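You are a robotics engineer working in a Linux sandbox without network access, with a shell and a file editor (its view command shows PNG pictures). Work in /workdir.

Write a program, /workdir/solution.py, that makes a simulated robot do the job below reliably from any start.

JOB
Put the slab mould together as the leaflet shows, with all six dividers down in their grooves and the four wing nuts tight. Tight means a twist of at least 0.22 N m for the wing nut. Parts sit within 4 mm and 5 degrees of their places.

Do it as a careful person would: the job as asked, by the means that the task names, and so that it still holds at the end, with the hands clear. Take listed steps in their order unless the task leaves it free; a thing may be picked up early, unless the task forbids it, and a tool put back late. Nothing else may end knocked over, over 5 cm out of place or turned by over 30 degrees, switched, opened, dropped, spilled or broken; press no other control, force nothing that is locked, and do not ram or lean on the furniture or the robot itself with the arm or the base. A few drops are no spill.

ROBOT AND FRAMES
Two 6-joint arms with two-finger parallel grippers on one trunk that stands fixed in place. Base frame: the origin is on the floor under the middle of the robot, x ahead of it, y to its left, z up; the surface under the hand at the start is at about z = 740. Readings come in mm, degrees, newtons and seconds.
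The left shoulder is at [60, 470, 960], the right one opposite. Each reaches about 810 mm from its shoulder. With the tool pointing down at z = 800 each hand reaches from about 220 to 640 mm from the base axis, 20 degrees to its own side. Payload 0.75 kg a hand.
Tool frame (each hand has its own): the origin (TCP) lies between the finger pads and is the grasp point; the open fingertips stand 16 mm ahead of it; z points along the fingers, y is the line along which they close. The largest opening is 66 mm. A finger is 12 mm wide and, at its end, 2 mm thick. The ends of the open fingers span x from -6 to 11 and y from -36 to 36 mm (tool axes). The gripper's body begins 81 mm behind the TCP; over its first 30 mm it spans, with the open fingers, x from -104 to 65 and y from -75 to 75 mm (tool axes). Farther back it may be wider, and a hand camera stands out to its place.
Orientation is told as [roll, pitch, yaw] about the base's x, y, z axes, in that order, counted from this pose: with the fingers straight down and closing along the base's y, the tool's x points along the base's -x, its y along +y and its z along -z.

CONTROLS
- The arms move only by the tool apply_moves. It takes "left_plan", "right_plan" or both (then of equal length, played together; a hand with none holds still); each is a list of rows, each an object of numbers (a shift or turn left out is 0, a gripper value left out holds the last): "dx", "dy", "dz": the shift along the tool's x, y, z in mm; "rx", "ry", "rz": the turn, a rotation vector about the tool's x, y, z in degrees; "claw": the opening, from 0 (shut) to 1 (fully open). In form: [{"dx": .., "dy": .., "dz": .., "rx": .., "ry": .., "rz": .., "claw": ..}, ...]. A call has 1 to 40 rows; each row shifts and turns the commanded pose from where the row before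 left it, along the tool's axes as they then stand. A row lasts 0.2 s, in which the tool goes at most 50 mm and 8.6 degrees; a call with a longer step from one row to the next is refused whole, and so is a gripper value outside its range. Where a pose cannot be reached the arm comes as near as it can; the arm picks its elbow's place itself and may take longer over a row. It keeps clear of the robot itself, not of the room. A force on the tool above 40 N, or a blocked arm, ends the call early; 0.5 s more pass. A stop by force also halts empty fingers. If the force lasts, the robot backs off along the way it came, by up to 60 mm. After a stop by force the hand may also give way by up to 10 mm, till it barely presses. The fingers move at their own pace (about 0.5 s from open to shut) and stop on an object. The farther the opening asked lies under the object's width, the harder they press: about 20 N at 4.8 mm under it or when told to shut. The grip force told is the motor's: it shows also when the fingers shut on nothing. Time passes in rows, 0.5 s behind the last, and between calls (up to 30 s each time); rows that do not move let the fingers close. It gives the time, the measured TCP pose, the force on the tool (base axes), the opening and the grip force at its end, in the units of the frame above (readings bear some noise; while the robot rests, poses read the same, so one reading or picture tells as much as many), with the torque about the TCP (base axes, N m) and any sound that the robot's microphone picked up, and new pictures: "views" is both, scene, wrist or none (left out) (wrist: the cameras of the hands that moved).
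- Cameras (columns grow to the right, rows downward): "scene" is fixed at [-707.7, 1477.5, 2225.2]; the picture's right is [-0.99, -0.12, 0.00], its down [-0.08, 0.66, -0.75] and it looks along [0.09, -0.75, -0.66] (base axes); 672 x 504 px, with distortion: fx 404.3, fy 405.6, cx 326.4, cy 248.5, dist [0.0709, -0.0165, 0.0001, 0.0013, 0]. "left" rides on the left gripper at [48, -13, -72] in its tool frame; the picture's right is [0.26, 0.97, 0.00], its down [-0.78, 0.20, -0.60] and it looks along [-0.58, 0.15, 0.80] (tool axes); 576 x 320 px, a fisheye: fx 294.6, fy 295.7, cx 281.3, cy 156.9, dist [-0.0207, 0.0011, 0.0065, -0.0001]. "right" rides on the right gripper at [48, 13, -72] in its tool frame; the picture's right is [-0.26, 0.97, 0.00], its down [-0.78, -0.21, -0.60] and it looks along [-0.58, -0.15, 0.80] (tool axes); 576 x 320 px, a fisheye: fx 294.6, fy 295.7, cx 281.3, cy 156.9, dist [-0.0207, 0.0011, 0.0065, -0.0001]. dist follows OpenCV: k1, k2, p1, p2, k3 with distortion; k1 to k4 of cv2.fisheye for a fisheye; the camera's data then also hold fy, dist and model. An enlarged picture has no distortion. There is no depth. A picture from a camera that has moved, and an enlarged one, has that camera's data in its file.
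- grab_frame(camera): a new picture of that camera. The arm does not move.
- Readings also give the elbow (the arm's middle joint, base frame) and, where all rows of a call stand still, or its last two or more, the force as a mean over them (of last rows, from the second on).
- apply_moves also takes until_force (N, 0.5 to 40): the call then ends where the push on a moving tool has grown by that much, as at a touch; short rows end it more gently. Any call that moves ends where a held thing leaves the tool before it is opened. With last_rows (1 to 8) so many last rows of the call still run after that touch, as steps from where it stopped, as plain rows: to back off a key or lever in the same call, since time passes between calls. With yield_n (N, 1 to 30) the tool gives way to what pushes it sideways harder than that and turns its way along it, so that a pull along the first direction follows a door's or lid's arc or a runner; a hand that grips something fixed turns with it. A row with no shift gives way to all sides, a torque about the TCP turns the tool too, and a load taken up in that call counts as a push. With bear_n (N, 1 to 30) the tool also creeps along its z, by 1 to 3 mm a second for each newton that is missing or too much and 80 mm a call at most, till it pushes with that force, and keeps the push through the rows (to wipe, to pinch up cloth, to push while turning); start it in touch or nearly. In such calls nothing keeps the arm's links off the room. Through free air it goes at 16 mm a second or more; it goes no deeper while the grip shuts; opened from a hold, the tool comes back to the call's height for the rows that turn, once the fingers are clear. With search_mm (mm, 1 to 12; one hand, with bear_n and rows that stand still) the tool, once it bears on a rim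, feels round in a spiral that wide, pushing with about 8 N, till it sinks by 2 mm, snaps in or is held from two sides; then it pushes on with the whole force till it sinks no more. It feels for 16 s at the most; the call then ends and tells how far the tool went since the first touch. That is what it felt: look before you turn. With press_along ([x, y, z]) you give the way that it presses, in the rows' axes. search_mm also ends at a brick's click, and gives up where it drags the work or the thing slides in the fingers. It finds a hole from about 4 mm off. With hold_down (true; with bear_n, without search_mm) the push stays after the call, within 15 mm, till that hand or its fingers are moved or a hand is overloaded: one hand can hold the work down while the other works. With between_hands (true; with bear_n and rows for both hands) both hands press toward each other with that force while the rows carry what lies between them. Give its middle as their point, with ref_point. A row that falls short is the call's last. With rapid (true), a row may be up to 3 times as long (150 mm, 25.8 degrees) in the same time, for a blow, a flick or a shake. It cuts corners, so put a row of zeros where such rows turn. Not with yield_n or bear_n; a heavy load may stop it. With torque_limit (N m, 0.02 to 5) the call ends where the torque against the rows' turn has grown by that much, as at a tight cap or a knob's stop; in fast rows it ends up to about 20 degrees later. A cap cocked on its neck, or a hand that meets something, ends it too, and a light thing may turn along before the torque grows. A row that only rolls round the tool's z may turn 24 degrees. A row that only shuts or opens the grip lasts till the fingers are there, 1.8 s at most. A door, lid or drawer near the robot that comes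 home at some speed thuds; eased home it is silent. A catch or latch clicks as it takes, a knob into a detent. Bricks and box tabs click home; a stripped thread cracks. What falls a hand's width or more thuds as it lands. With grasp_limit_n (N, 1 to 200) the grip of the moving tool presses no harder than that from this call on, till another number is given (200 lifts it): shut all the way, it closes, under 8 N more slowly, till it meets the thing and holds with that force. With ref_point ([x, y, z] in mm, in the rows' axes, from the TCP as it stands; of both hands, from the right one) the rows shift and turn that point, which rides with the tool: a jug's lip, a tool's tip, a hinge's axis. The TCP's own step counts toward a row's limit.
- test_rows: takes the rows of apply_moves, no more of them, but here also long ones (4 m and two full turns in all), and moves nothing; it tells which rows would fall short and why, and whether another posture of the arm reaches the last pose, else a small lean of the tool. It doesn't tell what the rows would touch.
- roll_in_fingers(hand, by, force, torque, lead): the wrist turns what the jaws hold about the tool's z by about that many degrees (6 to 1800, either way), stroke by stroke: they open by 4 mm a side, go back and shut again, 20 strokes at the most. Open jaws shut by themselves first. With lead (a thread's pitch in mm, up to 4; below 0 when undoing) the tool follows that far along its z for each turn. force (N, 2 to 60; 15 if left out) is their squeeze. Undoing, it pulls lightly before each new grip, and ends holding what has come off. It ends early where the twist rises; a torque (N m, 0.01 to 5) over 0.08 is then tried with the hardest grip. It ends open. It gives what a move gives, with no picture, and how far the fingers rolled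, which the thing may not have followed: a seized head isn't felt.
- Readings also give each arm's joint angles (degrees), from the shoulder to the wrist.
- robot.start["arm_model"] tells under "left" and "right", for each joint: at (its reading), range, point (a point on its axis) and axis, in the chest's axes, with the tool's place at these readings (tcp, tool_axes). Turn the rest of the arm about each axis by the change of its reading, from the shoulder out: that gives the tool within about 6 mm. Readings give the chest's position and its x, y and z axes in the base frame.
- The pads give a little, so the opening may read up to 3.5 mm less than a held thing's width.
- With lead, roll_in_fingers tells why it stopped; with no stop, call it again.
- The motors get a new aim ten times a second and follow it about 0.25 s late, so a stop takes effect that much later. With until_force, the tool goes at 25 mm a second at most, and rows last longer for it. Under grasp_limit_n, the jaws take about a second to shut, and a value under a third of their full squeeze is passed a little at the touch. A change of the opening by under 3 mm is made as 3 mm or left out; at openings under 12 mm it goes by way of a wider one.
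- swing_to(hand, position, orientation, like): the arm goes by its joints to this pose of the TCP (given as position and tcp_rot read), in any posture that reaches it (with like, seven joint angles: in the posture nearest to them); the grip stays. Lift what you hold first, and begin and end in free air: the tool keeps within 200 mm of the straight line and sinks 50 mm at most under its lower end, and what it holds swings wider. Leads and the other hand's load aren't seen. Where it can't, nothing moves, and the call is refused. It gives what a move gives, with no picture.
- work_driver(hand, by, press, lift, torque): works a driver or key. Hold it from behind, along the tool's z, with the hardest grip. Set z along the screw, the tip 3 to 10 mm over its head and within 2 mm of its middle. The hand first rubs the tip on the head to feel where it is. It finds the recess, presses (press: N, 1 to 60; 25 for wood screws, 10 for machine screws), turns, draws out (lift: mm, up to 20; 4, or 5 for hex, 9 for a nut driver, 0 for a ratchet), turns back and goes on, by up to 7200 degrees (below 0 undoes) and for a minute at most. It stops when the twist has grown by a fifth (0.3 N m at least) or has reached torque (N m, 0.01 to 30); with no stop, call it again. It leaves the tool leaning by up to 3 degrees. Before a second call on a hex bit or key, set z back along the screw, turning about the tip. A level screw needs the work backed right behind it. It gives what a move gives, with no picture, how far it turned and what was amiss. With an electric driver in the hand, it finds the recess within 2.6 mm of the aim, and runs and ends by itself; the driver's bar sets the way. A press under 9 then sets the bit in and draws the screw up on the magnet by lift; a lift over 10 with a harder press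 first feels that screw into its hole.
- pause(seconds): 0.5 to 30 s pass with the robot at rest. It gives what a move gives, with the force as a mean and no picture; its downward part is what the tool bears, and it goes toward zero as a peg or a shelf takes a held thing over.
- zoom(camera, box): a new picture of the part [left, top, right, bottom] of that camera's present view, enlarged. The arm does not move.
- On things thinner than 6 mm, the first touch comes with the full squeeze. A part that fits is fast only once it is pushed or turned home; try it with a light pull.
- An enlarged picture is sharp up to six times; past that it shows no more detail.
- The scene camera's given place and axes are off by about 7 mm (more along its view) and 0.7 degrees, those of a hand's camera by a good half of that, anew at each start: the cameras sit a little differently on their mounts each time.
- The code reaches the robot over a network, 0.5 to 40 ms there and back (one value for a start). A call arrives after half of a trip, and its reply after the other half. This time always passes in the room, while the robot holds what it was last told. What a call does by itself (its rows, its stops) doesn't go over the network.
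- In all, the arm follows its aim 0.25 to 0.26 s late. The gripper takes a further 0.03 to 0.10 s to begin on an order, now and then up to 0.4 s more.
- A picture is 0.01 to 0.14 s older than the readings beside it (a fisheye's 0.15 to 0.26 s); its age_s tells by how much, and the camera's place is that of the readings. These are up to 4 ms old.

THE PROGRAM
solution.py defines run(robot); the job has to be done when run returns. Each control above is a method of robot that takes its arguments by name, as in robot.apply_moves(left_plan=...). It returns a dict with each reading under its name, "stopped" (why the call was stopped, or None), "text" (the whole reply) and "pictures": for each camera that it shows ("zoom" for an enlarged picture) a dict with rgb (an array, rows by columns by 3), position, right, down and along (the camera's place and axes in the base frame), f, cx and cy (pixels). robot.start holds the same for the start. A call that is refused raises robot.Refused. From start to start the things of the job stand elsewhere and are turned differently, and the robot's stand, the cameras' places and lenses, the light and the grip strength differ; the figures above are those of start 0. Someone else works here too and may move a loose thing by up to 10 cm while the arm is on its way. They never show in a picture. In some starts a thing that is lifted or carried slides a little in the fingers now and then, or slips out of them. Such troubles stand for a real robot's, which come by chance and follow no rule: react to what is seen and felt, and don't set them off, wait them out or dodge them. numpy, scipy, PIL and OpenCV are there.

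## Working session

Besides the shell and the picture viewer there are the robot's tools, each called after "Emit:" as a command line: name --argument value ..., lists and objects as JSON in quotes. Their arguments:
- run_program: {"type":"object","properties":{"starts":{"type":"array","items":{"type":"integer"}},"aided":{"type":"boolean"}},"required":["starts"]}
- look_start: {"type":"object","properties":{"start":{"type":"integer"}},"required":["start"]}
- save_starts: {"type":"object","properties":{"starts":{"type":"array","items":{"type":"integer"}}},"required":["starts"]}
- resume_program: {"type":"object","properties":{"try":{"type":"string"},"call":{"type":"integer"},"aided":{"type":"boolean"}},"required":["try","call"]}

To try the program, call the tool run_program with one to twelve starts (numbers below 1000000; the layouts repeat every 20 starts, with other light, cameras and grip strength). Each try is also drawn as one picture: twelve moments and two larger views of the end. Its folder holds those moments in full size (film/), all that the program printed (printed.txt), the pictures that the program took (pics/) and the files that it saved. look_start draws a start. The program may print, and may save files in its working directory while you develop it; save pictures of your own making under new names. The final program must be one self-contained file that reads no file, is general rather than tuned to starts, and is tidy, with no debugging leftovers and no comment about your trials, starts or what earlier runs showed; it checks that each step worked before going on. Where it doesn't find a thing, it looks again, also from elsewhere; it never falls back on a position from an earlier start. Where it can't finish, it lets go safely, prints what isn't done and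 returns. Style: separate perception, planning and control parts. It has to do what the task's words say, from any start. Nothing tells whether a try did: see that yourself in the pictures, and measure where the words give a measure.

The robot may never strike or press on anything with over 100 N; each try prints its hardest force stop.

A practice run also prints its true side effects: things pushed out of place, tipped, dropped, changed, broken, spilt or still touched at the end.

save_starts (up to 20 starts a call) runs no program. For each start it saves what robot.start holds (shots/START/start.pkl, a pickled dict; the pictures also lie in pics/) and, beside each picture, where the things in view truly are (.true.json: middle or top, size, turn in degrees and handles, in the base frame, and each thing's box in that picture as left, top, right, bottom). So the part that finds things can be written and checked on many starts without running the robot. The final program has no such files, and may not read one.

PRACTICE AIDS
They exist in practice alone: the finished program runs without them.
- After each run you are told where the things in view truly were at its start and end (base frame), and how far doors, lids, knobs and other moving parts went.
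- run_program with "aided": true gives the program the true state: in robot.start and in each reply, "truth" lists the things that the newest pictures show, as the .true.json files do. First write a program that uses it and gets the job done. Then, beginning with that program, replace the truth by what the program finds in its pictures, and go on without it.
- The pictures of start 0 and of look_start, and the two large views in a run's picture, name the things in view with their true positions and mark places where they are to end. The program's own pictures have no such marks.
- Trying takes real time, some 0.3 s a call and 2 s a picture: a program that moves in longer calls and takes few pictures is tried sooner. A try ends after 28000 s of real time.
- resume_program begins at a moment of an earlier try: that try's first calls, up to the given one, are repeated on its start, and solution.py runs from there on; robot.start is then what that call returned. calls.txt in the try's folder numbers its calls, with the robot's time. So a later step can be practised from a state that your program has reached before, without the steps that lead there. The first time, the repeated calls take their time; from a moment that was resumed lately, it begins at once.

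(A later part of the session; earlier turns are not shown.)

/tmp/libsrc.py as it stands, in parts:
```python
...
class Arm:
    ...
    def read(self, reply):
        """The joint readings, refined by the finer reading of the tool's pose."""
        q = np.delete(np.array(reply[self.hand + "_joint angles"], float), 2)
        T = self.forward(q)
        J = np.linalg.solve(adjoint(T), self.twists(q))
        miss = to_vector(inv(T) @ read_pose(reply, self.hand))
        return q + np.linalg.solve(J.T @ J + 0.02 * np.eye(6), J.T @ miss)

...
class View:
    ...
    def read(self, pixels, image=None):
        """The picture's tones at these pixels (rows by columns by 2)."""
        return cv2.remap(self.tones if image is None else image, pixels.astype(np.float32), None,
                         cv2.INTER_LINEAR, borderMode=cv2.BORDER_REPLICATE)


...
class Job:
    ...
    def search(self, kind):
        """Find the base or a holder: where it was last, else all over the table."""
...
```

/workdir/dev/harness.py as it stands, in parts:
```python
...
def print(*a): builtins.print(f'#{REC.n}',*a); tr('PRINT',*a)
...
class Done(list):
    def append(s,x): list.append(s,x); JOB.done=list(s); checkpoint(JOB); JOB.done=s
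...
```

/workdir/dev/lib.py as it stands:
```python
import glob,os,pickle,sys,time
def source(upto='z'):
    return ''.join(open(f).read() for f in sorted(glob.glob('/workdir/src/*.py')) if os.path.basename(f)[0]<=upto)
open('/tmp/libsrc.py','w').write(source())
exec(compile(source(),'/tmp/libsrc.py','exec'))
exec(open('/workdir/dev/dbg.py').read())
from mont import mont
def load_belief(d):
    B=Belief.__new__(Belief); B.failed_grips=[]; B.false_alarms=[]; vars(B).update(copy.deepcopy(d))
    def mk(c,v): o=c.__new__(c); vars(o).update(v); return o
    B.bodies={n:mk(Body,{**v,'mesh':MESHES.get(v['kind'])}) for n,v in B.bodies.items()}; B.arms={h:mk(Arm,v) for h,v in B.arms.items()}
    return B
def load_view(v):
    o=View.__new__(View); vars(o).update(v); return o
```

```bash
cd /workdir; cat src/k_plan.py src/n_hands.py src/g_nuts.py
```

```text
# ----------------------------------------------------------------------------
# Planning: reach, clearance and routes
# ----------------------------------------------------------------------------

STRETCH_LIMIT = 598.0
ROBOT_FRONT, ROBOT_TOP = 186.0, 835.0
STEEP, SLANT, FLAT = range(-28, 25, 4), (0, -8, 8, -16, 16, 24), (32, 40, 48)


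def box_points(low, high, pitch):
    """Points over the faces of a box."""
    grid = np.array(list(itertools.product(*(np.linspace(a, b, int((b - a) / pitch) + 2) for a, b in zip(low, high)))))
    return grid[(np.isclose(grid, low) | np.isclose(grid, high)).any(1)]


def finger_points():
    sections, points = np.array(FINGER)[::-1], []
    for z in (17.0, 12, 6, 0, -7, -14, -21, -28, -38, -48, -58):
        x0, x1, y0, y1 = (np.interp(z, sections[:, 0], column) for column in sections[:, 1:].T)
        points += [(x, y, z) for x in np.linspace(x0, x1, 3 if z > -20 else 4) for y in (y0, y1)]
    return np.array(points)


FINGER_POINTS = finger_points()
PALM_POINTS = np.concatenate([box_points(*np.transpose(box), 26) for box in PALM])
HAND_BOXES = np.array(PALM + [((-17, 17), (-35, 35), (-28, 16)), ((-28, 33), (-42, 42), (-76, -28))], float)


def hand_points(gap):
    finger = FINGER_POINTS + (0, gap / 2, 0)
    return np.r_[finger, finger * (1, -1, 1), PALM_POINTS]


def body_points(mesh, pitch=16):
    return np.concatenate([box_points(low, high, pitch) for low, high in mesh.solids])


class Room:
    """What stands in the way, as boxes."""

    def __init__(self, belief, leave=()):
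        names = [name for name in belief.visible() if name not in leave and belief.carrier(name) is None]
        placed = [(inv(belief.pose(name)), box) for name in names for box in belief.bodies[name].mesh.solids]
        placed = placed or [(shift(z=-TABLE_Z), np.array([(200, -600, 0), (800, 600, 2 * STUD_TOP)]))]
        self.turns = np.array([T[:3, :3] for T, _ in placed])
        self.shifts = np.array([T[:3, 3] - box.mean(0) for T, box in placed])
        self.halves = np.array([(box[1] - box[0]) / 2 for _, box in placed])
        self.centres = -np.einsum("nji,nj->ni", self.turns, self.shifts)
        self.tops = self.centres[:, 2] + (np.abs(self.turns[:, :, 2]) * self.halves).sum(1)
        self.back = belief.back

    def clearance(self, points, table=True):
        """The least distance from these points to anything; below zero inside it."""
        x, z = points[:, 0], points[:, 2]
        least = min(np.maximum(x - ROBOT_FRONT, z - ROBOT_TOP).min(), (self.back + 0.4 * (z - TABLE_Z) - x).min(), 40.0)
        if table:
            least = min(least, z.min() - TABLE_Z)
        points = points[z < self.tops.max() + 40]
        if len(points):
            near = norm(np.maximum(np.abs(self.centres - (points.min(0) + points.max(0)) / 2)
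                                   - np.ptp(points, axis=0) / 2, 0)) < norm(self.halves) + 40
            if near.any():
                d = np.abs(points @ self.turns[near].transpose(0, 2, 1) + self.shifts[near, None]) - self.halves[near, None]
                least = min(least, (norm(np.maximum(d, 0)) + np.minimum(d.max(-1), 0)).min())
        return least


def ease(belief, hand, T):
    """How well a pose lies within the arm's reach and ranges (mm or degrees); below zero outside."""
    arm = belief.arms[hand]
    spare = STRETCH_LIMIT - arm.stretch(T)
    if spare < 0:
        return spare
    q = belief.readings_for(hand, T)
    return min(spare, 2 * (np.minimum(q - arm.low, arm.high - q).min() - 4), 2 * (q[4] - 12), 2 * (60 - q[1]) + 10)


def raised(T, rise):
    """A tool's pose drawn back upward, square to the line along which its fingers close."""
    return shift(*rise * unit(UP - T[2, 1] * T[:3, 1])) @ T


def pulled_in(arm, T, limit=601.0):
    """The pose itself, or the nearest one at that height with the wrist within reach."""
    wrist = T[:3, 3] - arm.tool * T[:3, 2] - arm.shoulder
    allowed = np.sqrt(max(limit ** 2 - wrist[2] ** 2, 0))
    return shift(*-unit(wrist[:2]) * max(norm(wrist[:2]) - allowed, 0)) @ T


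def route(belief, hand, start, end, points, floor):
    """Readings from start to the pose end that keep the hand's points above the height floor on the way."""
    arm = belief.arms[hand]

    def lifted(T, share=1.0):
        return pulled_in(arm, shift(z=share * max(floor - apply(T, points)[:, 2].min(), 0)) @ T)

    begin = arm.forward(belief.true_joints(hand, start))
    ends = [arm.inverse(lifted(T)) for T in (begin, end)]
    poses = [lifted(begin, share) for share in (0.33, 0.67)]
    poses += [lifted(arm.forward(q)) for q in np.linspace(*ends, int(np.abs(ends[1] - ends[0]).max() / 5) + 2)]
    poses += [lifted(end, share) for share in (0.67, 0.33, 0)]
    return unwound([start] + [belief.readings_for(hand, T) for T in poses])


def low_route(belief, hand, start, end, points):
    """Readings that lead straight from start to the pose end, as low as the things on the way allow; or None."""
    arm, room = belief.arms[hand], Room(belief)
    ends = belief.true_joints(hand, start), arm.inverse(end)
    first = arm.forward(ends[0])
    count = int(max(np.abs(ends[1] - ends[0]).max() / 5, norm((end - first)[:3, 3]) / 12)) + 2
    poses, lifts = np.array([arm.forward(q) for q in np.linspace(*ends, count)]), []
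    poses[:, :3, 3] = np.linspace(first[:3, 3], end[:3, 3], count)
    for T in poses:
        lifts.append(next((lift for lift in range(0, 120, 6) if room.clearance(apply(T, points) + lift * UP) > 16), 120))
    poses = [shift(z=lift) @ T for lift, T in zip(ndimage.maximum_filter1d(lifts, 5), poses)]
    if min(ease(belief, hand, T) for T in poses) < -5:
        return None
    path = unwound([start] + [belief.readings_for(hand, T) for T in (*poses, end)])
    return path if np.abs(np.diff(path, axis=0)).max() < 20 else None


def unwound(path):
    path = np.array(path)
    path[:, 5] = np.unwrap(path[:, 5], period=360)
    return path


def viewpoint(belief, hand, target, ways):
    """A pose from which the hand's camera sees a point, in the first of the ways (heading, leans, distance) that serves."""
    for heading, leans, distance in ways:
        spot = apply(belief.bodies[hand + " camera"].local, distance * unit((0, -0.1, 1)))
        T = max((tool_pose(target, heading, lean) @ shift(*-spot) for lean in leans),
                key=lambda T: min(ease(belief, hand, T), 20, apply(T, PALM_POINTS)[:, 0].min() - 150))
        if ease(belief, hand, T) > 0:
            break
    return T


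def hands_apart(first, second, gap=30.0):
    """The least distance between two hands at these poses."""
    points, least = hand_points(gap), np.inf
    for T in (inv(first) @ second, inv(second) @ first):
        d = np.abs(apply(T, points)[:, None] - HAND_BOXES.mean(2)) - np.ptp(HAND_BOXES, axis=2) / 2
        least = min(least, (norm(np.maximum(d, 0)) + np.minimum(d.max(-1), 0)).min())
    return least


def arm_balls(belief, hand, q, load):
    """Balls (x, y, z, radius) that cover the forearm, the hand and points on what it holds."""
    frames = belief.arms[hand].frames(belief.true_joints(hand, q))
    forearm = np.linspace(frames[2][:3, 3], frames[3][:3, 3], 4)
    return np.r_[np.c_[forearm, np.full(4, 50)], [(*apply(frames[5], (-15, 0, -110)), 105), (*frames[5][:3, 3], 45)],
                 np.c_[apply(frames[5], load), np.full(len(load), 20)]]


def balls_apart(first, second):
    return (norm(first[:, None, :3] - second[:, :3]) - first[:, None, 3] - second[:, 3]).min()
# ----------------------------------------------------------------------------
# Control: looking, travelling and settling
# ----------------------------------------------------------------------------

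BEARING_FORCE = 8.0


class Hands(Driver):
    """The driver with eyes."""

    def __init__(self, robot, belief):
        super().__init__(robot, belief)
        self.lens = {hand: View(robot.start["pictures"][hand], hand) for hand in HANDS}
        for hand, view in self.lens.items():
            Fit(belief, [view], [hand + " finger+", hand + " finger-"]).commit()
            self.anchor(hand)

    def play(self, *rows, **how):
        """Move, and make sure that the hands still hold their parts."""
        done = super().play(*rows, **how)
        for hand in HANDS:
            name = self.load_of(hand)
            if name and self.belief.gap[hand] < 0.35 * THICKNESS.get(self.belief.bodies[name].kind, HUB_HEIGHT):
                self.belief.forget(name)
                raise Dropped(name)
        return done

    def view(self, hand):
        return View(self.robot.grab_frame(camera=hand)["pictures"][hand], hand)

    def close_up(self, hand, point, radius):
        """An enlarged view of what lies within a radius of a point."""
        lens = self.lens[hand]
        local = apply(inv(self.belief.pose(lens.camera)), point)
        half = np.clip(radius * lens.focal[0] / norm(local), 48, lens.size[1] / 2 - 1)
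        centre = np.clip(lens.project(local), half, lens.size - 1 - half)
        box = [float(x) for x in (*(centre - half), *(centre + half))]
        return View(self.robot.zoom(camera=hand, box=box)["pictures"]["zoom"], hand)

    def see(self, *views, only=None):
        """Update the belief from views, unless they show that the base or a holder has been moved."""
        boards = [name for name in SLOTS if name in self.belief.visible() and only in (None, name)]
        sought = only and [name for root in (only, *HANDS) for name in family(self.belief, root)]
        fit = Fit(self.belief, views, sought)
        if any(amiss(fit, board) for board in boards):
            for board in boards:
                self.belief.loosen(board, (6, 6, 0, 0, 0, 2))
            fit = Fit(self.belief, views, sought)
        for board in boards:
            if amiss(fit, board):
                raise Moved(board)
        fit.commit()
        return fit

    def look(self, hand):
        return self.see(self.view(hand))

    def load_of(self, hand):
        """The name of the part that a hand holds, or None."""
        return next((name for name in self.belief.children(hand) if self.belief.bodies[name].kind in LOOSE), None)

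    def load_points(self, hand, pitch):
        """Points on what a hand holds, in the tool's frame."""
        body = self.belief.bodies.get(self.load_of(hand))
        return np.zeros((0, 3)) if body is None else apply(body.local, body_points(body.mesh, pitch))

    def crosses(self, hand, path):
        """Whether a path comes too near the other arm."""
        other, load = OTHER[hand], self.load_points(hand, 50)
        there = arm_balls(self.belief, other, self.goal[other], self.load_points(other, 50))
        gaps = [balls_apart(arm_balls(self.belief, hand, q, load), there) for q in path]
        return min(gaps) < min(10, gaps[0] - 10)

    def travel(self, targets, claws=None, wary=True):
        """Take hands over everything on the table to new poses. A nut stays low: it would bounce far if it fell."""
        gentle = any(self.load_of(hand) for hand in targets)
        floor = Room(self.belief).tops.max() + (24 if gentle else 16)
        paths = {}
        for hand, T in targets.items():
            if ease(self.belief, hand, T) < -5:
                raise Trouble(f"a place is out of the {hand} hand's reach")
            points = np.r_[hand_points(self.belief.gap[hand]), self.load_points(hand, 16)]
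            way = (self.belief, hand, self.goal[hand], T, points)
            path = low_route(*way) if self.load_of(hand) in nuts_of(self.belief) else None
            paths[hand] = route(*way, floor) if path is None else path
            if wary and len(targets) == 1 and self.crosses(hand, paths[hand]):
                self.park(OTHER[hand])
        if not self.move(paths, speed=28.0 if gentle else 36.0, claws=claws):
            raise Trouble("an arm was stopped on its way")
        for hand in self.adrift & set(targets):
            if self.belief.pose(hand)[2, 3] > floor + 60:
                self.anchor(hand)

    def park(self, *hands):
        targets = {hand: tool_pose((290, self.belief.arms[hand].shoulder[1], 980), 0) for hand in hands}
        targets = {hand: T for hand, T in targets.items() if norm((T - self.belief.pose(hand))[:3, 3]) > 30}
        if targets:
            self.travel(targets, {hand: MAX_GAP for hand in targets if not self.load_of(hand)}, wary=False)

    def nearer(self, point):
        return min(HANDS, key=lambda hand: norm(self.belief.arms[hand].shoulder - point))

    def view_of(self, hand, point, distance, swerve=0, leans=STEEP):
        """Go to look at a point from a distance, heading this far off the line from the shoulder."""
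        ahead = bearing(self.belief.arms[hand].shoulder, point)
        T = viewpoint(self.belief, hand, point, itertools.product(
            ahead + swerve * np.array((1, 0.6, 0.3, 0)), (leans, STEEP, FLAT), (distance, min(distance, 270))))
        self.travel({hand: T}, None if self.load_of(hand) else {hand: MAX_GAP})
        return self.view(hand)

    def attend(self, hand, point):
        """Bring the idle hand to where it watches the other one's work at a point."""
        inward = -np.sign(self.belief.arms[hand].shoulder[1])
        T = viewpoint(self.belief, hand, point, [(inward * heading, leans, distance)
                                                 for leans in ((16, 22, 10, 28, 34), FLAT)
                                                 for heading in (68, 60, 76) for distance in (430, 490)])
        if norm((T - self.belief.pose(hand))[:3, 3]) > 55 or self.belief.gap[hand] < MAX_GAP - 5:
            self.travel({hand: T}, {hand: MAX_GAP})
            self.look(hand)

    def miss(self, hand, T):
        """The shift and turn, in world axes, that would take the hand to a pose."""
        now = self.belief.pose(hand)
        return np.r_[(T - now)[:3, 3], now[:3, :3] @ to_vector(inv(now) @ T)[3:]]

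    def bears(self, hand):
        """Whether a hand at rest presses on something under it."""
        return self.reply[hand + "_ft_force"][2] > BEARING_FORCE

    def settle(self, hand, T, within=1.0, tries=4, upright=1.5):
        """Nudge the hand till it reads as being at a pose. upright: the slack in height.

        Where it meets something, it stays just above that. Gives how much too high it stays.
        """
        stayed = 0.0
        for attempt in range(tries + 1):
            miss = self.miss(hand, shift(z=stayed) @ T)
            if self.bears(hand):
                stayed += max(-miss[2], 0) + 0.8
            elif attempt == tries or norm(miss[:2]) < within and abs(miss[2]) < upright and norm(miss[3:]) < 0.6 * within:
                break
            self.go(hand, shift(z=stayed) @ T, rest=1)
        return stayed

    def approach(self, hand, T, within=1.2, rise=26.0):
        """Come down to a pose among other things, lining up this high above it first."""
        above = raised(T, rise)
        self.go(hand, above, rest=1)
        self.settle(hand, above, 2.0, upright=5)
        if self.go(hand, T, speed=14, touching=True, rest=1) and self.lag(hand)[2] < 13:
            self.rebase(hand)
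            if self.settle(hand, T, within) < 4.5 and self.miss(hand, T)[2] > -4.5:
                return
        self.go(hand, above, speed=14)
        raise Trouble(f"the {hand} hand met something on its way down")

    def retreat(self, hand):
        """Lift a hand, with the part that it holds, out from among the things.

        An empty one opens first, and backs away from a part in the other hand.
        """
        if not self.load_of(hand) and 1.5 < self.belief.gap[hand] < 22:
            self.grip(hand, self.belief.gap[hand] + 14)
        beside = apply(inv(self.belief.pose(hand)) @ self.belief.pose(OTHER[hand]), self.load_points(OTHER[hand], 16))
        if not self.load_of(hand) and (norm(beside) < 45).any():
            self.go(hand, self.belief.pose(hand) @ shift(z=-HOVER), speed=15)
        points = np.r_[hand_points(self.belief.gap[hand]), self.load_points(hand, 16)]
        rise = Room(self.belief).tops.max() + 16 - apply(self.belief.pose(hand), points)[:, 2].min()
        if rise > 0:
            self.withdraw(hand, rise, speed=10)

    def withdraw(self, hand, rise, speed=15.0):
        """Go straight up from where the hand is, as far as its reach allows."""
        self.go(hand, pulled_in(self.belief.arms[hand], shift(z=rise) @ self.belief.pose(hand)), speed=speed)
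# ----------------------------------------------------------------------------
# Perception: finding nuts, upright or fallen
# ----------------------------------------------------------------------------

LEVELS = TABLE_Z + np.array([0.0, HOLDER_FLOOR, BASE_SIZE[2], MOULD_TOP])
NUT_PIECES = [np.array([(x, y, z) for x, y in circle(0, 0, HUB_RADIUS) for z in (0, HUB_HEIGHT)])] + [
    np.array([(sign * x, y * WING_THICKNESS / 2, z) for x, z in WING for y in (-1, 1)]) for sign in (-1, 1)]
NUT_POINTS = np.concatenate(NUT_PIECES)


def nuts_of(belief):
    return [name for name in belief.visible() if belief.bodies[name].kind == "nut"]


def middle_of(belief, name):
    return apply(belief.pose(name), belief.bodies[name].mesh.centre)


def floor_heights(belief, points):
    """The height of what lies under each of these points, nuts and hands aside."""
    placed = [(belief.bodies[name].mesh, belief.pose(name)) for name in belief.visible()
              if belief.carrier(name) is None and belief.bodies[name].kind != "nut"]
    top = np.r_[np.mean(points, 0)[:2], 2e4]
    rays = unit(np.asarray(points) - top)
    return np.maximum(top[2] + cast(top, rays, placed)[0] * rays[:, 2], TABLE_Z)


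def nut_likeness(tone):
    """High where a tone is dark and not that of wood."""
    return 0.8 * tone[..., 2] - tone[..., 0]


def dark_spots(belief, view):
    """Points on the sight lines to dark grey patches of a nut's size, each with its contrast."""
    plan = Plan(belief, view, TABLE_Z + 18, 2.0)
    bright, blue, valid = plan.tones[..., 0], plan.tones[..., 2], np.float32(plan.valid)
    like = ramp(bright, -0.1, -0.55) * ramp(blue, -0.5, -0.28) * ramp(blue, 0.3, 0.15) * valid
    x, y = np.meshgrid(*[np.arange(-18, 19) * plan.pitch] * 2)
    radius, sector = np.hypot(x, y), (np.arctan2(y, x) / RAD + 180) // 45 % 8

    def mean(mask, unseen):
        kernel = np.float32(mask / mask.sum())
        seen = cv2.filter2D(valid, -1, kernel)
        return np.where(seen > 0.6, cv2.filter2D(like, -1, kernel) / np.maximum(seen, 0.6), unseen)

    core = mean(radius < 11, -9)
    around = np.sort([mean((radius > 26) & (radius < 35) & (sector == k), 0) for k in range(8)], 0)[-3]
    score = (core - around) * (plan.points[..., 0] > belief.front - 10)
    labels, count = ndimage.label((score == ndimage.maximum_filter(score, 19)) & (score > 0.35))
    return [(score[peak], plan.points[peak]) for peak in ndimage.maximum_position(score, labels, range(1, count + 1))]


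def behind_known_nut(belief, view, spot):
    eye = belief.pose(view.camera)[:3, 3]
    return any(norm(np.cross(middle_of(belief, name) - eye, unit(spot - eye))) < 17 for name in nuts_of(belief))


def resting_poses():
    """The ways that a nut rests on a floor, with its middle over the origin, and how sure each is."""
    upright, loose = (1.5, 1.5, 0.3, 0.3, 0.3, 6), (3, 3, 3, 9, 9, 12)
    for yaw in range(0, 180, 15):
        yield rot_z(yaw), upright
        yield planar(0, 0, 2 * NUT_MIDDLE[2], yaw) @ rot_x(180), loose
    for yaw, (tilt, roll) in itertools.product(range(0, 360, 15), ((90, -22), (90, 0), (90, 22), (115, 0))):
        yield planar(0, 0, HUB_RADIUS, yaw) @ rot_x(tilt) @ rot_z(roll) @ shift(*-NUT_MIDDLE), loose


def nut_guesses(belief, view, spot):
    """Poses (score, pose, spread) of a nut near a sight line, scored by how well its outline shows."""
    camera = belief.pose(view.camera)
    eye, back = camera[:3, 3], inv(camera)
    scale = min(1.6 * norm(spot - eye) / view.focal[0], 1)
    like = cv2.resize(nut_likeness(view.tones), None, fx=scale, fy=scale, interpolation=cv2.INTER_AREA)

    def slopes(image):
        return np.dstack(np.gradient(cv2.GaussianBlur(image, (0, 0), 1.2)))

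    seen = slopes(like)
    seen = np.pad(seen / (norm(seen)[..., None] + 0.04), ((70, 70), (70, 70), (0, 0)))
    for level in LEVELS:
        point = eye + (spot - eye) * (level + 11 - eye[2]) / (spot[2] - eye[2])
        if np.abs(floor_heights(belief, [(*xy, level) for xy in circle(*point[:2], 9, 8)]) - level).min() > 2:
            continue
        centre = np.round(view.project(apply(back, point)) * scale).astype(int)
        window = seen[max(centre[1], 0):centre[1] + 141, max(centre[0], 0):centre[0] + 141]
        if window.shape[:2] != (141, 141):
            continue
        moves = [view.project(apply(back, point + d)) - view.project(apply(back, point)) for d in np.eye(3)[:2]]
        for rest, spread in resting_poses():
            T, mask = shift(*point[:2], level) @ rest, np.zeros((95, 95), np.uint8)
            for piece in NUT_PIECES:
                pixels = (view.project(apply(back @ T, piece)) + 0.5) * scale - 0.5 - centre + 47
                cv2.fillConvexPoly(mask, cv2.convexHull(np.int32(pixels * 16)), 255, cv2.LINE_AA, 4)
            outline = slopes(np.float32(mask))
            _, score, _, where = cv2.minMaxLoc(cv2.matchTemplate(window, outline, cv2.TM_CCORR))
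            offset = np.linalg.solve(np.transpose(moves) * scale, np.subtract(where, 23))
            yield score / norm(outline).sum(), shift(*offset) @ T, spread


def nut_candidates(belief, view, target):
    """Points on the sight lines to what may be nuts around a target, the likeliest first."""
    rated = [(contrast, max((guess[0] for guess in nut_guesses(belief, view, spot)), default=0), spot)
             for contrast, spot in dark_spots(belief, view)
             if norm((spot - target)[:2]) < 230 and not behind_known_nut(belief, view, spot)]
    return [spot for _, outline, spot in sorted(rated, key=lambda r: -r[0] - 3 * r[1]) if outline > 0.42]


def find_nut(belief, view, spot, name):
    """Search an enlarged view for a nut near a point: the best fit, on a copy of the belief, or None."""
    trials, tried = [], []
    for score, T, spread in sorted(nut_guesses(belief, view, spot), key=lambda guess: -guess[0]):
        if len(tried) == 6 or score < 0.3:
            break
        if any(angle_between(T[:3, 2], U[:3, 2]) < 20 and abs(T[:3, 0] @ U[:3, 0]) > 0.95 and norm((T - U)[:3, 3]) < 7
               for U in tried):
            continue
        tried.append(T)
        twin = belief.copy()
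        twin.put_as_seen(name, "nut", T, view.camera, np.zeros(6))
        twin.loosen(name, spread, NUT_MIDDLE)
        fit = Fit(twin, [view], [name])
        count, share = showing(fit, [name])
        if count > 30 and share > 0.55:
            trials.append((share - 0.003 * fit.surprise + 0.05 * (tilt_of(T) < 1), fit))
    return max(trials, key=lambda trial: trial[0], default=(0, None))[1]
```

```bash
cd /workdir; cat dev/harness.py dev/logs.py dev/sub.py dev/x5.py
```

```text
# ---- DEV HARNESS ----
import pickle, time, traceback, os, builtins, sys, glob
np.set_printoptions(suppress=True,precision=2,linewidth=200)
TRACE=open('trace.txt','w')
def tr(*a): builtins.print(f'#{REC.n}',*a,file=TRACE,flush=True)
def print(*a): builtins.print(f'#{REC.n}',*a); tr('PRINT',*a)
class Rec:
    def __init__(s,robot):
        s._r=robot; s.start=robot.start; s.Refused=robot.Refused; s.log=[('start',{},s.pack(robot.start))]; s.n=0; s.pics=0; s.truth=[]
    def pack(s,rep):
        rep=dict(rep); rep['pictures']={k:{**p,'rgb':cv2.imencode('.jpg',np.ascontiguousarray(p['rgb']),[1,97])[1]} for k,p in rep.get('pictures',{}).items()}
        return rep
    def __getattr__(s,name):
        def f(**kw):
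            try: rep=getattr(s._r,name)(**kw)
            except s._r.Refused as e:
                tr('REFUSED',name,e); s.n+=1; s.log.append((name,kw,str(e))); raise
            s.n+=1; s.log.append((name,kw,s.pack(rep))); s.pics+=len(rep.get('pictures',{}))
            if rep.get('truth'): s.truth=rep['truth']
            ex=[x for x in rep['text'].split('\n') if not x.startswith(('left_','right_','time_s','chest','pictures','truth','stops so far')) and 'joints allow' not in x]
            if (ex or rep.get('stopped')) and name not in('zoom','grab_frame'): tr(f'!! {name}:',ex)
            return rep
        return f
    def save(s): pickle.dump(s.log,open('log.pkl','wb'))
def dump_belief(B):
    d=dict(vars(B)); d['bodies']={n:{k:v for k,v in vars(b).items() if k!='mesh'} for n,b in B.bodies.items()}; d['arms']={h:vars(a) for h,a in B.arms.items()}
    return copy.deepcopy(d)
def load_belief(d):
    B=Belief.__new__(Belief); B.failed_grips=[]; B.false_alarms=[]; vars(B).update(copy.deepcopy(d))
    def mk(c,v): o=c.__new__(c); vars(o).update(v); return o
    B.bodies={n:mk(Body,{**v,'mesh':MESHES.get(v['kind'])}) for n,v in B.bodies.items()}; B.arms={h:mk(Arm,v) for h,v in B.arms.items()}
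    return B
def checkpoint(job,tag=''):
    H=dict(vars(job.hands)); [H.pop(k) for k in('robot','belief')]; H['lens']={h:vars(v) for h,v in H['lens'].items()}; H['reply']={k:v for k,v in H['reply'].items() if k!='pictures'}
    pickle.dump((dump_belief(job.belief),H,{k:(list(v) if k=='done' else v) for k,v in vars(job).items() if k not in('belief','hands')},REC.n),open(f'ck{REC.n}.pkl','wb')); tr('CHECKPOINT',tag,job.done[-1:], 't',job.hands.reply['time_s'])
def restore(path,robot):
    b,H,J,n=pickle.load(open(path,'rb')); job=Job.__new__(Job); job.vain_searches=0; vars(job).update(J); job.done=[{'the survey':'survey'}.get(x,x) for x in job.done]; job.belief=load_belief(b)
    job.hands=Hands.__new__(Hands); vars(job.hands).update(H,robot=robot,belief=job.belief)
    for h,v in H['lens'].items(): o=View.__new__(View); vars(o).update(v); job.hands.lens[h]=o
    if robot is not None: robot.n=n
    return job
class Done(list):
    def append(s,x): list.append(s,x); JOB.done=list(s); checkpoint(JOB); JOB.done=s
_commit=Fit.commit
def _dbg_commit(self):
    _commit(self)
    if 'REC' in globals():
        tr('   fit',' '.join(f'{n}:{c}/{sh:.2f}' for n,(c,sh) in sorted(self.seen.items()) if c>9 and 'finger' not in n),f'z2 {self.surprise:.0f}')
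        if globals().get('DRAW',True):
            for i,e in enumerate(self.edges):
                v=e.view; cv2.imwrite(f'o{REC.n:04d}_{i}.jpg',overlay(self.belief,v,1.5 if v.dist is not None else 1),[1,85])
Fit.commit=_dbg_commit
def traced(owner,name,after=None,before=None):
    g=globals(); f=g[name] if owner is None else getattr(owner,name)
    def w(*a,**k):
        if before: before(*a,**k)
        r=f(*a,**k)
        if after: after(r,*a,**k)
        return r
    if owner is None: g[name]=w
    else: setattr(owner,name,w)
def true_near(kind,p):
    c=[t for t in REC.truth if kind in t['name']]
    if not c: return ''
    t=min(c,key=lambda t:norm(np.array(t['centre'])-p)); return f"true-est {(np.array(t['centre'])-p).round(1)} yaw {t['yaw']} tilt {t['tilt']}"
def _chk(r,s,*a,**k):
    B=s.belief; G=inv(B.bodies[s.name].local)
    tr('check ends',r.ravel().round(1),'lag',s.hands.lag(s.hand).round(1),'pad',apply(G,PAD).round(1),'lean',round(np.degrees(np.arcsin(G[0,2])),1),'gap',B.gap[s.hand],true_near(s.kind,apply(B.pose(s.name),(0,0,25))),round(yaw_of(B.pose(s.name)),1))
traced(Seating,'check',_chk)
traced(Seating,'peck',before=lambda s,a:tr('peck',a,s.ends().ravel().round(1)))
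traced(Seating,'sweep',before=lambda s,e:tr('sweep'))
traced(Seating,'lower',lambda r,s:tr('lowered',r))
traced(Seating,'release',lambda r,s:tr('released',s.name,s.ends().ravel().round(1)))
def _grip(g): return f"{apply(g,PAD).round()} {'faces' if pinched(g)==FACES else 'EDGES'} {g[:3,2].round(2)}"
def _plate(B,n):
    T=B.pose(n); return f"{n} {middle_of(B,n).round(1)} yaw {yaw_of(T):.0f} pitch {-np.arcsin(T[2,0])/RAD:.0f} roll {np.arctan2(T[2,1],T[2,2])/RAD:.0f} tilt {tilt_of(T):.0f} {true_near(B.bodies[n].kind,middle_of(B,n))}"
traced(None,'take_plate',before=lambda H,h,g,n:tr('== carry',n,h,_grip(g),_plate(H.belief,n)))
traced(None,'pass_plate',before=lambda H,n,g,m:tr('pass',n,'held',_grip(inv(H.belief.bodies[n].local)),'to',_grip(g),m[:3,3].round()))
traced(None,'inspect_plate',lambda r,H,n:tr('inspected',r,_plate(H.belief,n)),lambda H,n:tr('found plate',_plate(H.belief,n)))
traced(Job,'search_plate',before=lambda j,n:tr('search plate',_plate(j.belief,n)))
traced(None,'clasp',lambda r,H,h,n:tr('clasp',h,n,'gap',H.belief.gap[h]))
traced(None,'haul',lambda r,H,p,g:tr('hauled to',p[-1].round(),'at',H.belief.pose('base')[:2,3].round(),round(yaw_of(H.belief.pose('base')),1),g))
traced(Job,'search',lambda r,j,k:tr('found',k,j.belief.pose(k)[:2,3].round(),round(yaw_of(j.belief.pose(k)))))
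traced(Job,'survey',lambda r,j:tr('front',j.belief.front,'back',j.belief.back,*[(k,j.belief.pose(k)[:2,3].round(1)) for k in SLOTS]))
def _nut(B,n):
    T=B.pose(n); return f"{n} {middle_of(B,n).round(1)} tilt {tilt_of(T):.0f} yaw {yaw_of(T):.0f} roll {np.arcsin(T[2,0])/RAD:.0f} {true_near('nut',middle_of(B,n))}"
traced(None,'spot_nut',lambda r,H,h,n,s:tr('spot',s.round(),_nut(H.belief,n) if r else None))
traced(None,'sight_nut',lambda r,H,h,n,s,*a:tr('sight',r,_nut(H.belief,n),'in tool',apply(inv(H.belief.pose(h)),middle_of(H.belief,n)).round(1),'gap',H.belief.gap[h]))
traced(None,'take_nut',before=lambda H,h,n,b,g:tr('== take',h,n,b,'askew',round(angle_between(-g[:3,2],UP)),'lean',round(tilt_of(H.belief.pose(n)@g@TOOL_DOWN))))
traced(None,'set_nut_down',before=lambda H,h,n,p:tr('set down',p()[:3,3].round(),'tilt',round(tilt_of(p())),'lean',round(tilt_of(p()@inv(H.belief.bodies[n].local)@TOOL_DOWN))))
traced(Job,'right_nut',lambda r,j,n:tr('right_nut',r,n))
def _off(s): return (s.belief.pose(s.hand)[:3,3]-s.foot()).round(1)
traced(Screwing,'check',lambda r,s,x:tr('on stud',s.offset().round(1),'lag',s.hands.lag(s.hand).round(1)))
traced(Hands,'shiver',lambda r,H,h,p:tr('shiver lag',H.lag(h).round(1)) if VERBOSE else 0)
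traced(Screwing,'sight',lambda r,s:tr('sight h',s.offset()[2].round(1),'turn',round(s.turn()),'off',_off(s),_nut(s.belief,s.name)))
traced(Screwing,'regrip',lambda r,s,l:tr('regrip',r,round(s.turn()),'gap',s.belief.gap[s.hand],_off(s)) if not r or VERBOSE else 0)
traced(Screwing,'stroke',lambda r,s:tr('stroke',r,s.twist(),round(s.turn()),'gap',s.belief.gap[s.hand],_off(s)) if r or VERBOSE else 0)
traced(Screwing,'tighten',lambda r,s:tr('tighten',r,s.twist(),round(s.turn()),'gap',s.belief.gap[s.hand],_off(s)))
traced(Screwing,'run_down',lambda r,s:tr('down',s.offset().round(1),_nut(s.belief,s.name)))
def _rec(j,t):
    if t is not None:
        if not isinstance(t,Trouble): print('BUG',''.join(traceback.format_exception(type(t),t,t.__traceback__))[-700:])
        checkpoint(j,'trouble')
traced(Job,'recover',before=_rec)
def _rev(r,j):
    B=j.belief
    for seat,n in j.filled.items():
        c=np.array([(x*LENGTH[B.bodies[n].kind]/2,0,0) for x in(-1,1)]); tr('review',seat,(np.abs(apply(inv(B.pose('base')@SEATS[seat][1])@B.pose(n),c))-np.abs(c)).ravel().round(1))
traced(Job,'review',_rev)
traced(Hands,'settle',lambda r,H,h,*a,**k:tr('stayed',round(r,1),H.reply[h+'_ft_force']) if r else 0)
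VERBOSE=False
def run(robot):
    global REC,JOB
    REC=Rec(robot); t0=time.time()
    try:
        JOB=restore(glob.glob('/workdir/runs/'+RESUME)[0],REC) if globals().get('RESUME') else Job(REC)
        JOB.done=Done(JOB.done)
        globals().get('experiment',Job.work)(JOB)
    except Exception: print(traceback.format_exc()[-900:])
    finally:
        REC.save(); builtins.print(os.getcwd()[-14:],'calls',REC.n,'pics',REC.pics,'real',round(time.time()-t0),'cpu',round(time.process_time()),'done',len(JOB.done))
import sys; sys.path.insert(0,'/workdir/dev')
from lib import *
def load(run):
    log=pickle.load(open(glob.glob(f'/workdir/runs/{run}*/log.pkl')[0],'rb'))
    return log
def unpack(rep):
    rep=dict(rep); rep['pictures']={k:{**p,'rgb':cv2.imdecode(p['rgb'],1)} for k,p in rep['pictures'].items()}; return rep
def aims(log):
    st=log[0][2]; arms={h:Arm(st,h) for h in HANDS}; aim={h:read_pose(st,h) for h in HANDS}
    for n,(name,kw,rep) in enumerate(log):
        if isinstance(rep,str): continue
        if name=='swing_to':
            h=kw['hand']; aim[h]=read_pose({h+'_position':kw['position'],h+'_tcp_rot':kw['orientation']},h)
        if name=='apply_moves':
            for h in HANDS:
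                if h+'_plan' in kw:
                    tr=[]
                    for r in kw[h+'_plan']:
                        aim[h]=aim[h]@to_pose([r.get(k,0) for k in ROW_KEYS]); tr.append(arms[h].inverse(aim[h]))
                    yield n,h,arms[h],tr,arms[h].read(rep),rep
                    if rep['stopped']: aim[h]=read_pose(rep,h)
def survey(s):
    log=pickle.load(open(f'/workdir/runs/{"012" if s<10 else "013"}_start{s}/log.pkl','rb'))
    th={}
    for n,kw,r in log:
        for t in r.get('truth',[]): th[(t['name'],tuple(t['centre']))]=t
    return unpack(log[0][2]),[(kw['camera'],{**log[i-1][2],**unpack(r)}) for i,(n,kw,r) in enumerate(log) if n=='grab_frame'],list(th.values())
def snaps(s):
    st,P,th=survey(s); out=[]
    for (B,rgb,h),(h,r) in zip(pickle.load(open(f'/tmp/snap{s}.pkl','rb')),P):
        for b in B.bodies.values(): b.mesh=MESHES.get(b.kind)
        out.append((B,View(r['pictures'][h],h)))
    return out,th
def views(run,ck,lo=0,hi=1e9):
    log=load(run); out=[]
    B0=load_belief(pickle.load(open(glob.glob(f'/workdir/runs/{run}*/ck{ck}.pkl')[0],'rb'))[0]); last=log[0][2]
    for i,(n,kw,r) in enumerate(log):
        if isinstance(r,str): continue
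        if 'left_position' in r: last=r
        if n in('grab_frame','zoom') and lo<=i<=hi:
            B=B0.copy(); B.follow(last); p=unpack(r)['pictures']; out.append((i,B,View(p.get('zoom') or p[kw['camera']],kw['camera'])))
    return out
def sub(f,a,b):
    f='/workdir/'+f if '/' in f else '/workdir/src/'+f+'.py'
    s=open(f).read(); assert s.count(a)==1,(f,s.count(a),a); open(f,'w').write(s.replace(a,b))
RESUME="025_start4/ck190.pkl"
def experiment(job):
    for label, step, arguments in job.steps():
        if label not in job.done:
            if not job.attempt(label, step, arguments): return
            job.done.append(label)
            if label=='end +': return
```

```bash
cd /workdir; grep -v "   fit" runs/030_start132/trace.txt | grep -n -i -E "on stud|does not go|== take|set down|down \[" | cut -c1-150 | head -70; cat src/m_drive.py
```

```text
20:#63 == take left nut #1 tips askew 59 lean 24
24:#74 set down [390. 351. 752.] tilt 15 lean 44
152:#520 == take left nut #0 wing askew 90 lean 0
156:#533 set down [405. 489. 763.] tilt 92 lean 16
162:#548 == take left nut #3 tips askew 44 lean 32
168:#564 set down [345. 442. 750.] tilt 1 lean 44
174:#579 == take left nut #0 tips askew 46 lean 44
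181:#595 == take left nut #0 tips askew 49 lean 40
187:#610 set down [402. 492. 751.] tilt 10 lean 44
192:#620 == take left nut #0 hub askew 0 lean 0
196:#632 set down [263.   6. 808.] tilt 0 lean 1
199:#643 == take right nut #0 hub askew 0 lean 0
204:#662 on stud [-0.8  1.2 34.2] lag [0. 0. 0.]
206:#665 on stud [ 0.6  1.1 17.2] lag [0. 0. 0.]
208:#671 on stud [0.2 0.2 6.1] lag [ 0.3 -0.1  2.8]
220:#766 down [0.  0.  0.9] nut #0 [449.1 -47.5 820.8] tilt 0 yaw -22 roll -0 
222:#766 == take left nut #1 hub askew 0 lean 1
227:#781 on stud [ 0.5  1.9 34.9] lag [0. 0. 0.]
229:#784 on stud [ 0.4 -1.  17.6] lag [0. 0. 0.]
231:#796 on stud [-0.9  0.8 13.9] lag [ 4.5 -2.7  6. ]
233:#800 on stud [ 1.   1.2 16.6] lag [0. 0. 0.]
235:#810 on stud [-0.3  1.1 14. ] lag [ 5.3 -4.3  5.8]
237:#814 on stud [-0.7  0.7 16.3] lag [0. 0. 0.]
239:#825 on stud [-1.5  1.6 13.8] lag [ 4.3 -2.4  6. ]
241:#829 on stud [-0.8 -0.2 15.6] lag [0. 0. 0.]
243:#838 on stud [ 1.4 -2.1 14. ] lag [ 2.2 -2.4  6.6]
245:#842 on stud [-1.  -0.7 15.9] lag [0. 0. 0.]
247:#851 on stud [-0.6  0.1 13.9] lag [ 4.5 -1.8  6.1]
248:#852 PRINT wing nut 2: the nut #1 does not go onto its stud
250:#854 set down [401. 491. 751.] tilt 5 lean 0
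253:#863 == take left nut #1 hub askew 0 lean 0
258:#877 on stud [-1.2  1.4 34.9] lag [0. 0. 0.]
260:#880 on stud [ 1.4 -0.7 18.1] lag [0. 0. 0.]
262:#889 on stud [-2.1  0.3 10.8] lag [ 0.9 -2.7  3.4]
264:#893 on stud [ 0.   0.1 17.6] lag [0. 0. 0.]
266:#900 on stud [-1.8 -0.4  8. ] lag [-0.8 -0.4  2.9]
275:#971 down [-0.1  0.1  0.8] nut #1 [268.4 233.  820.7] tilt 0 yaw -100 roll 0 
277:#971 == take left nut #2 hub askew 0 lean 0
282:#986 on stud [ 6.5  0.9 34.2] lag [0. 0. 0.]
284:#989 on stud [ 0.8 -0.8 15.9] lag [0. 0. 0.]
286:#994 on stud [-0.3 -0.1  6.8] lag [-0.9  1.1  2.4]
296:#1073 down [-0.  -0.   1.3] nut #2 [262.1 -52.9 821.2] tilt 0 yaw -122 roll 0 
298:#1073 == take left nut #3 hub askew 0 lean 0
303:#1089 on stud [-2.4 -1.  37.2] lag [0. 0. 0.]
305:#1092 on stud [ 2.2 -0.3 17.1] lag [0. 0. 0.]
307:#1099 on stud [ 0.5 -0.5  6.9] lag [0.1 0.4 3.2]
316:#1165 down [0.  0.1 0.9] nut #3 [451.4 229.  820.8] tilt 0 yaw -100 roll 0 
# ----------------------------------------------------------------------------
# Control: moving the hands in the believed world
# ----------------------------------------------------------------------------

PLAY = np.array([0.26, 0.55, 0.36, 0.06, 0.04, 0.24])
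ROW_KEYS = ("dx", "dy", "dz", "rx", "ry", "rz")


class Trouble(Exception):
    """A step that did not work."""


class Moved(Trouble):
    """A thing that is not where it was believed to be."""

    def __init__(self, name):
        super().__init__(f"the {name} is not where it was")
        self.name = name


class Dropped(Trouble):
    """A part that has left the fingers."""

    def __init__(self, name):
        super().__init__(f"the {name} has slipped out of the hand")
        self.name = name


class Driver:
    """Keeps each arm's aim ahead of its goal by the droop and friction that the readings show."""

    def __init__(self, robot, belief):
        self.robot, self.belief, self.reply = robot, belief, robot.start
        self.goal = {hand: belief.joints[hand].copy() for hand in HANDS}
        self.lead = {hand: np.zeros(6) for hand in HANDS}
        self.drag = {hand: np.zeros(6) for hand in HANDS}
        self.aim = {hand: read_pose(robot.start, hand) for hand in HANDS}
        self.adrift = set(HANDS)

    def note(self, reply):
        self.reply = reply
        self.belief.follow(reply)
        return reply

    def anchor(self, hand):
        """Give the arm the aim that is kept here as an absolute one, so that the two agree."""
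        aim = self.aim[hand]
        turn = Rotation.from_matrix((aim @ TOOL_DOWN)[:3, :3]).as_euler("xyz", degrees=True)
        self.adrift.discard(hand)
        try:
            self.note(self.robot.swing_to(hand=hand, position=aim[:3, 3].tolist(), orientation=turn.tolist(),
                                          like=list(self.reply[hand + "_joint angles"])))
        except self.robot.Refused:
            return
        self.rebase(hand)

    def rebase(self, hand):
        """Take the place where the arm has come to rest as its goal."""
        self.lead[hand] = self.lead[hand] + self.goal[hand] - self.belief.joints[hand]
        self.goal[hand] = self.belief.joints[hand].copy()

    def intended(self, hand):
        """Where the hand would be if nothing held it back."""
        return self.belief.arms[hand].forward(self.belief.true_joints(hand, self.goal[hand]))

    def line(self, hand, *poses):
        """Readings along straight lines from the intended pose through these poses."""
        path, start = [self.goal[hand]], self.intended(hand)
        for end in poses:
            step = to_vector(inv(start) @ end)
            count = int(max(norm(step[:3]) / 12, norm(step[3:]) / 4)) + 1
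            for k in range(1, count + 1):
                q = self.belief.readings_for(hand, blend(start, end, k / count))
                if q is None:
                    raise Trouble(f"the {hand} hand can't reach far enough")
                q[5] = path[-1][5] + wrap(q[5] - path[-1][5])
                path.append(q)
            start = end

    def timing(self, paths, speed, turn):
        """The readings wanted in each row, easing in and out."""
        spans = {}
        for hand, path in paths.items():
            poses = [self.belief.arms[hand].forward(q) for q in path]
            steps = np.array([to_vector(inv(A) @ B) for A, B in zip(poses, poses[1:])])
            spans[hand] = np.r_[0, np.cumsum(np.maximum(norm(steps[:, :3]) / speed, norm(steps[:, 3:]) / turn) + 1e-9)]
        longest = max(span[-1] for span in spans.values())
        count = int(np.ceil(longest + min(longest, 1.4)))
        pace = np.minimum(np.minimum(np.arange(1, count + 1) * 0.6, np.arange(count, 0, -1) * 0.45), 1)
        share = np.cumsum(pace) / pace.sum()
        return {hand: np.array([np.interp(share * spans[hand][-1], spans[hand], joint) for joint in path.T]).T
                for hand, path in paths.items()}

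    def move(self, paths, speed=36.0, turn=7.0, **how):
        return self.play(self.timing(paths, speed, turn), **how)

    def play(self, goals, claws=None, rest=2, touching=False, push=None, **options):
        """Send one row for each goal. push: hand -> force that it is to exert through these rows."""
        claws = claws or {}
        count = max([len(rows) for rows in goals.values()] + [0]) + rest
        plans, rapid = {}, False
        for hand in {*goals, *claws}:
            arm, rows = self.belief.arms[hand], []
            for q in goals.get(hand, []):
                drag = np.clip(self.drag[hand] + (q - self.goal[hand]) / 0.04, -1, 1)
                self.lead[hand] = self.lead[hand] + PLAY * (drag - self.drag[hand])
                self.goal[hand], self.drag[hand] = q, drag
                T = arm.forward(q + self.lead[hand] + arm.yielding(q, (push or {}).get(hand)))
                step = to_vector(inv(self.aim[hand]) @ T)
                rapid |= norm(step[:3]) > 49.5 or norm(step[3:]) > 8.5
                rows.append(dict(zip(ROW_KEYS, map(float, step))))
                self.aim[hand] = T
            rows += [{"dx": 0.0} for _ in range(count - len(rows))]
            if hand in claws:
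                rows[0]["claw"] = float(np.clip(claws[hand] / MAX_GAP, 0, 1))
            plans[hand + "_plan"] = rows
        if rapid:
            options["rapid"] = True
        for first in range(0, count, 40):
            if not self.send({key: rows[first:first + 40] for key, rows in plans.items()}, options):
                for hand in {*goals, *claws}:
                    self.lose_aim(hand)
                return False
        if not touching:
            for hand in goals:
                self.rebase(hand)
        return True

    def send(self, plans, options):
        """True if the rows ran to their end."""
        try:
            reply = self.note(self.robot.apply_moves(**plans, **options))
        except self.robot.Refused:
            return False
        return not reply["stopped"] and "out of reach" not in reply["text"]

    def roll(self, hand, rows, **options):
        """Send rows that only work the grip or roll the tool about its axis. True if they ran to their end."""
        if not self.send({hand + "_plan": rows}, options):
            self.lose_aim(hand)
            return False
        angle = sum(row.get("rz", 0) for row in rows)
        self.aim[hand] = self.aim[hand] @ rot_z(angle)
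        self.goal[hand] = self.goal[hand] + self.belief.arms[hand].mirror * angle * np.eye(6)[5]
        self.rebase(hand)
        return True

    def lose_aim(self, hand):
        """After a stop the arm goes on from about where it stands."""
        self.aim[hand], self.goal[hand] = read_pose(self.reply, hand), self.belief.joints[hand].copy()
        self.adrift.add(hand)

    def go(self, hand, *poses, claw=None, **how):
        return self.move({hand: self.line(hand, *poses)}, claws=None if claw is None else {hand: claw}, **how)

    def shiver(self, hand, poses):
        """Go through these poses, one in each row, in touch with something."""
        rows = [self.belief.readings_for(hand, T) for T in poses]
        if any(q is None for q in rows):
            raise Trouble(f"the {hand} hand can't reach far enough")
        self.play({hand: unwound([self.goal[hand], *rows])[1:]}, touching=True)

    def lag(self, hand):
        """How far the hand is held back from its intended place."""
        return (self.belief.pose(hand) - self.intended(hand))[:3, 3]

    def grip(self, hand, opening, rest=4):
        self.play({}, {hand: opening}, rest)
        return self.belief.gap[hand]
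```

```bash
cd /workdir; cat > dev/studs.py <<'E'
import sys,glob,re
from collections import Counter
C=Counter()
for r in sys.argv[1:]:
  for d in sorted(glob.glob(f'/workdir/runs/{r}*')):
    try: L=open(d+'/trace.txt').read().split('\n')
    except Exception: continue
    cur=[];out=[]
    for l in L:
        m=re.search(r'on stud \[(.*?)\] lag \[(.*?)\]',l)
        if m:
            o=[float(x) for x in m[1].split()]; g=[float(x) for x in m[2].split()]
            if any(g): cur.append(o)
        if ' down [' in l and 'set down' not in l or 'does not go' in l:
            if cur: C[len(cur)]+=1; out.append(cur if len(cur)>1 else cur[0][:2]); cur=[]
    print(d[-12:],out)
print(C)
E
python3 dev/studs.py 029 030 | cut -c1-260
```

```text
029_start101 [[-0.2, -0.1], [-0.5, -0.4], [0.1, -0.0], [0.2, -0.8]]
029_start103 []
029_start104 [[0.1, -0.5], [-0.4, -0.8], [-0.0, -0.4], [-0.1, -0.9]]
029_start105 [[[-0.2, 0.2, 12.4], [-0.3, -0.4, 6.5]], [-1.0, -0.4], [-0.6, -0.2], [0.0, -0.5]]
029_start106 []
029_start107 [[0.1, -0.1], [-0.1, -1.0], [-0.5, -0.2], [-0.5, -0.1]]
029_start108 [[0.1, -0.3], [-0.5, -0.2], [-0.2, -0.4], [0.1, -0.1]]
029_start109 [[-0.2, 0.1], [[1.0, -0.6, 13.9], [0.7, -0.5, 13.8], [3.5, -3.2, 13.8], [-0.9, -0.6, 7.8]], [-0.1, -0.1], [0.5, -0.3]]
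029_start111 [[0.9, -0.6], [-2.0, -0.3], [-0.6, -0.3], [-0.2, -0.1]]
029_start113 [[-0.1, -0.0], [1.2, -0.0], [0.0, -0.3], [-0.7, -0.2]]
029_start114 [[-0.0, -0.0], [-0.9, -0.3], [0.0, -0.4], [0.4, -0.5]]
029_start116 [[-0.0, -0.0], [-0.5, -0.6], [-0.1, -0.3], [0.5, -0.3]]
030_start120 [[0.1, 0.3], [-0.3, -0.7], [-0.0, 0.0], [-0.6, -0.6]]
030_start122 [[-0.1, -0.1], [[0.8, -0.3, 14.2], [-0.4, -0.6, 8.4]], [-0.2, -0.1], [[-0.2, -0.1, 12.1], [-0.7, -0.2, 6.8]]]
030_start123 [[0.2, 0.5], [-0.8, -0.3], [-0.1, -0.4], [-1.6, -0.1]]
030_start126 [[0.3, -0.0], [0.6, 0.0], [-0.3, -0.4], [-0.0, -0.1]]
030_start130 [[-0.2, -0.1], [-0.9, -0.5], [0.1, -0.0], [0.2, -0.2]]
030_start132 [[0.2, 0.2], [[-0.9, 0.8, 13.9], [-0.3, 1.1, 14.0], [-1.5, 1.6, 13.8], [1.4, -2.1, 14.0], [-0.6, 0.1, 13.9]], [[-2.1, 0.3, 10.8], [-1.8, -0.4, 8.0]], [-0.3, -0.1], [0.5, -0.5]]
030_start135 [[0.3, -0.1], [-1.0, -0.2], [-0.2, -0.1], [[0.4, 0.3, 12.1], [-0.3, -0.2, 6.6]]]
030_start137 [[-0.1, -0.1], [-0.5, -0.3], [-0.1, -0.1]]
030_start138 [[0.7, 0.5], [-0.2, -0.7], [-0.0, -0.0], [0.1, -0.2]]
030_start139 [[0.2, -0.2], [-0.4, -0.6], [-0.3, -0.0], [0.1, 0.0]]
030_start143 [[-0.3, -0.1], [[2.5, -0.5, 8.2], [3.2, -4.2, 14.0], [2.1, -3.8, 13.7], [0.5, 0.0, 7.2]], [-0.4, -0.1], [-0.2, -0.3]]
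030_start146 [[0.5, 0.1], [-0.7, 0.1], [-0.4, -0.1], [0.4, -0.2]]
Counter({1: 80, 2: 5, 4: 2, 5: 1})
```

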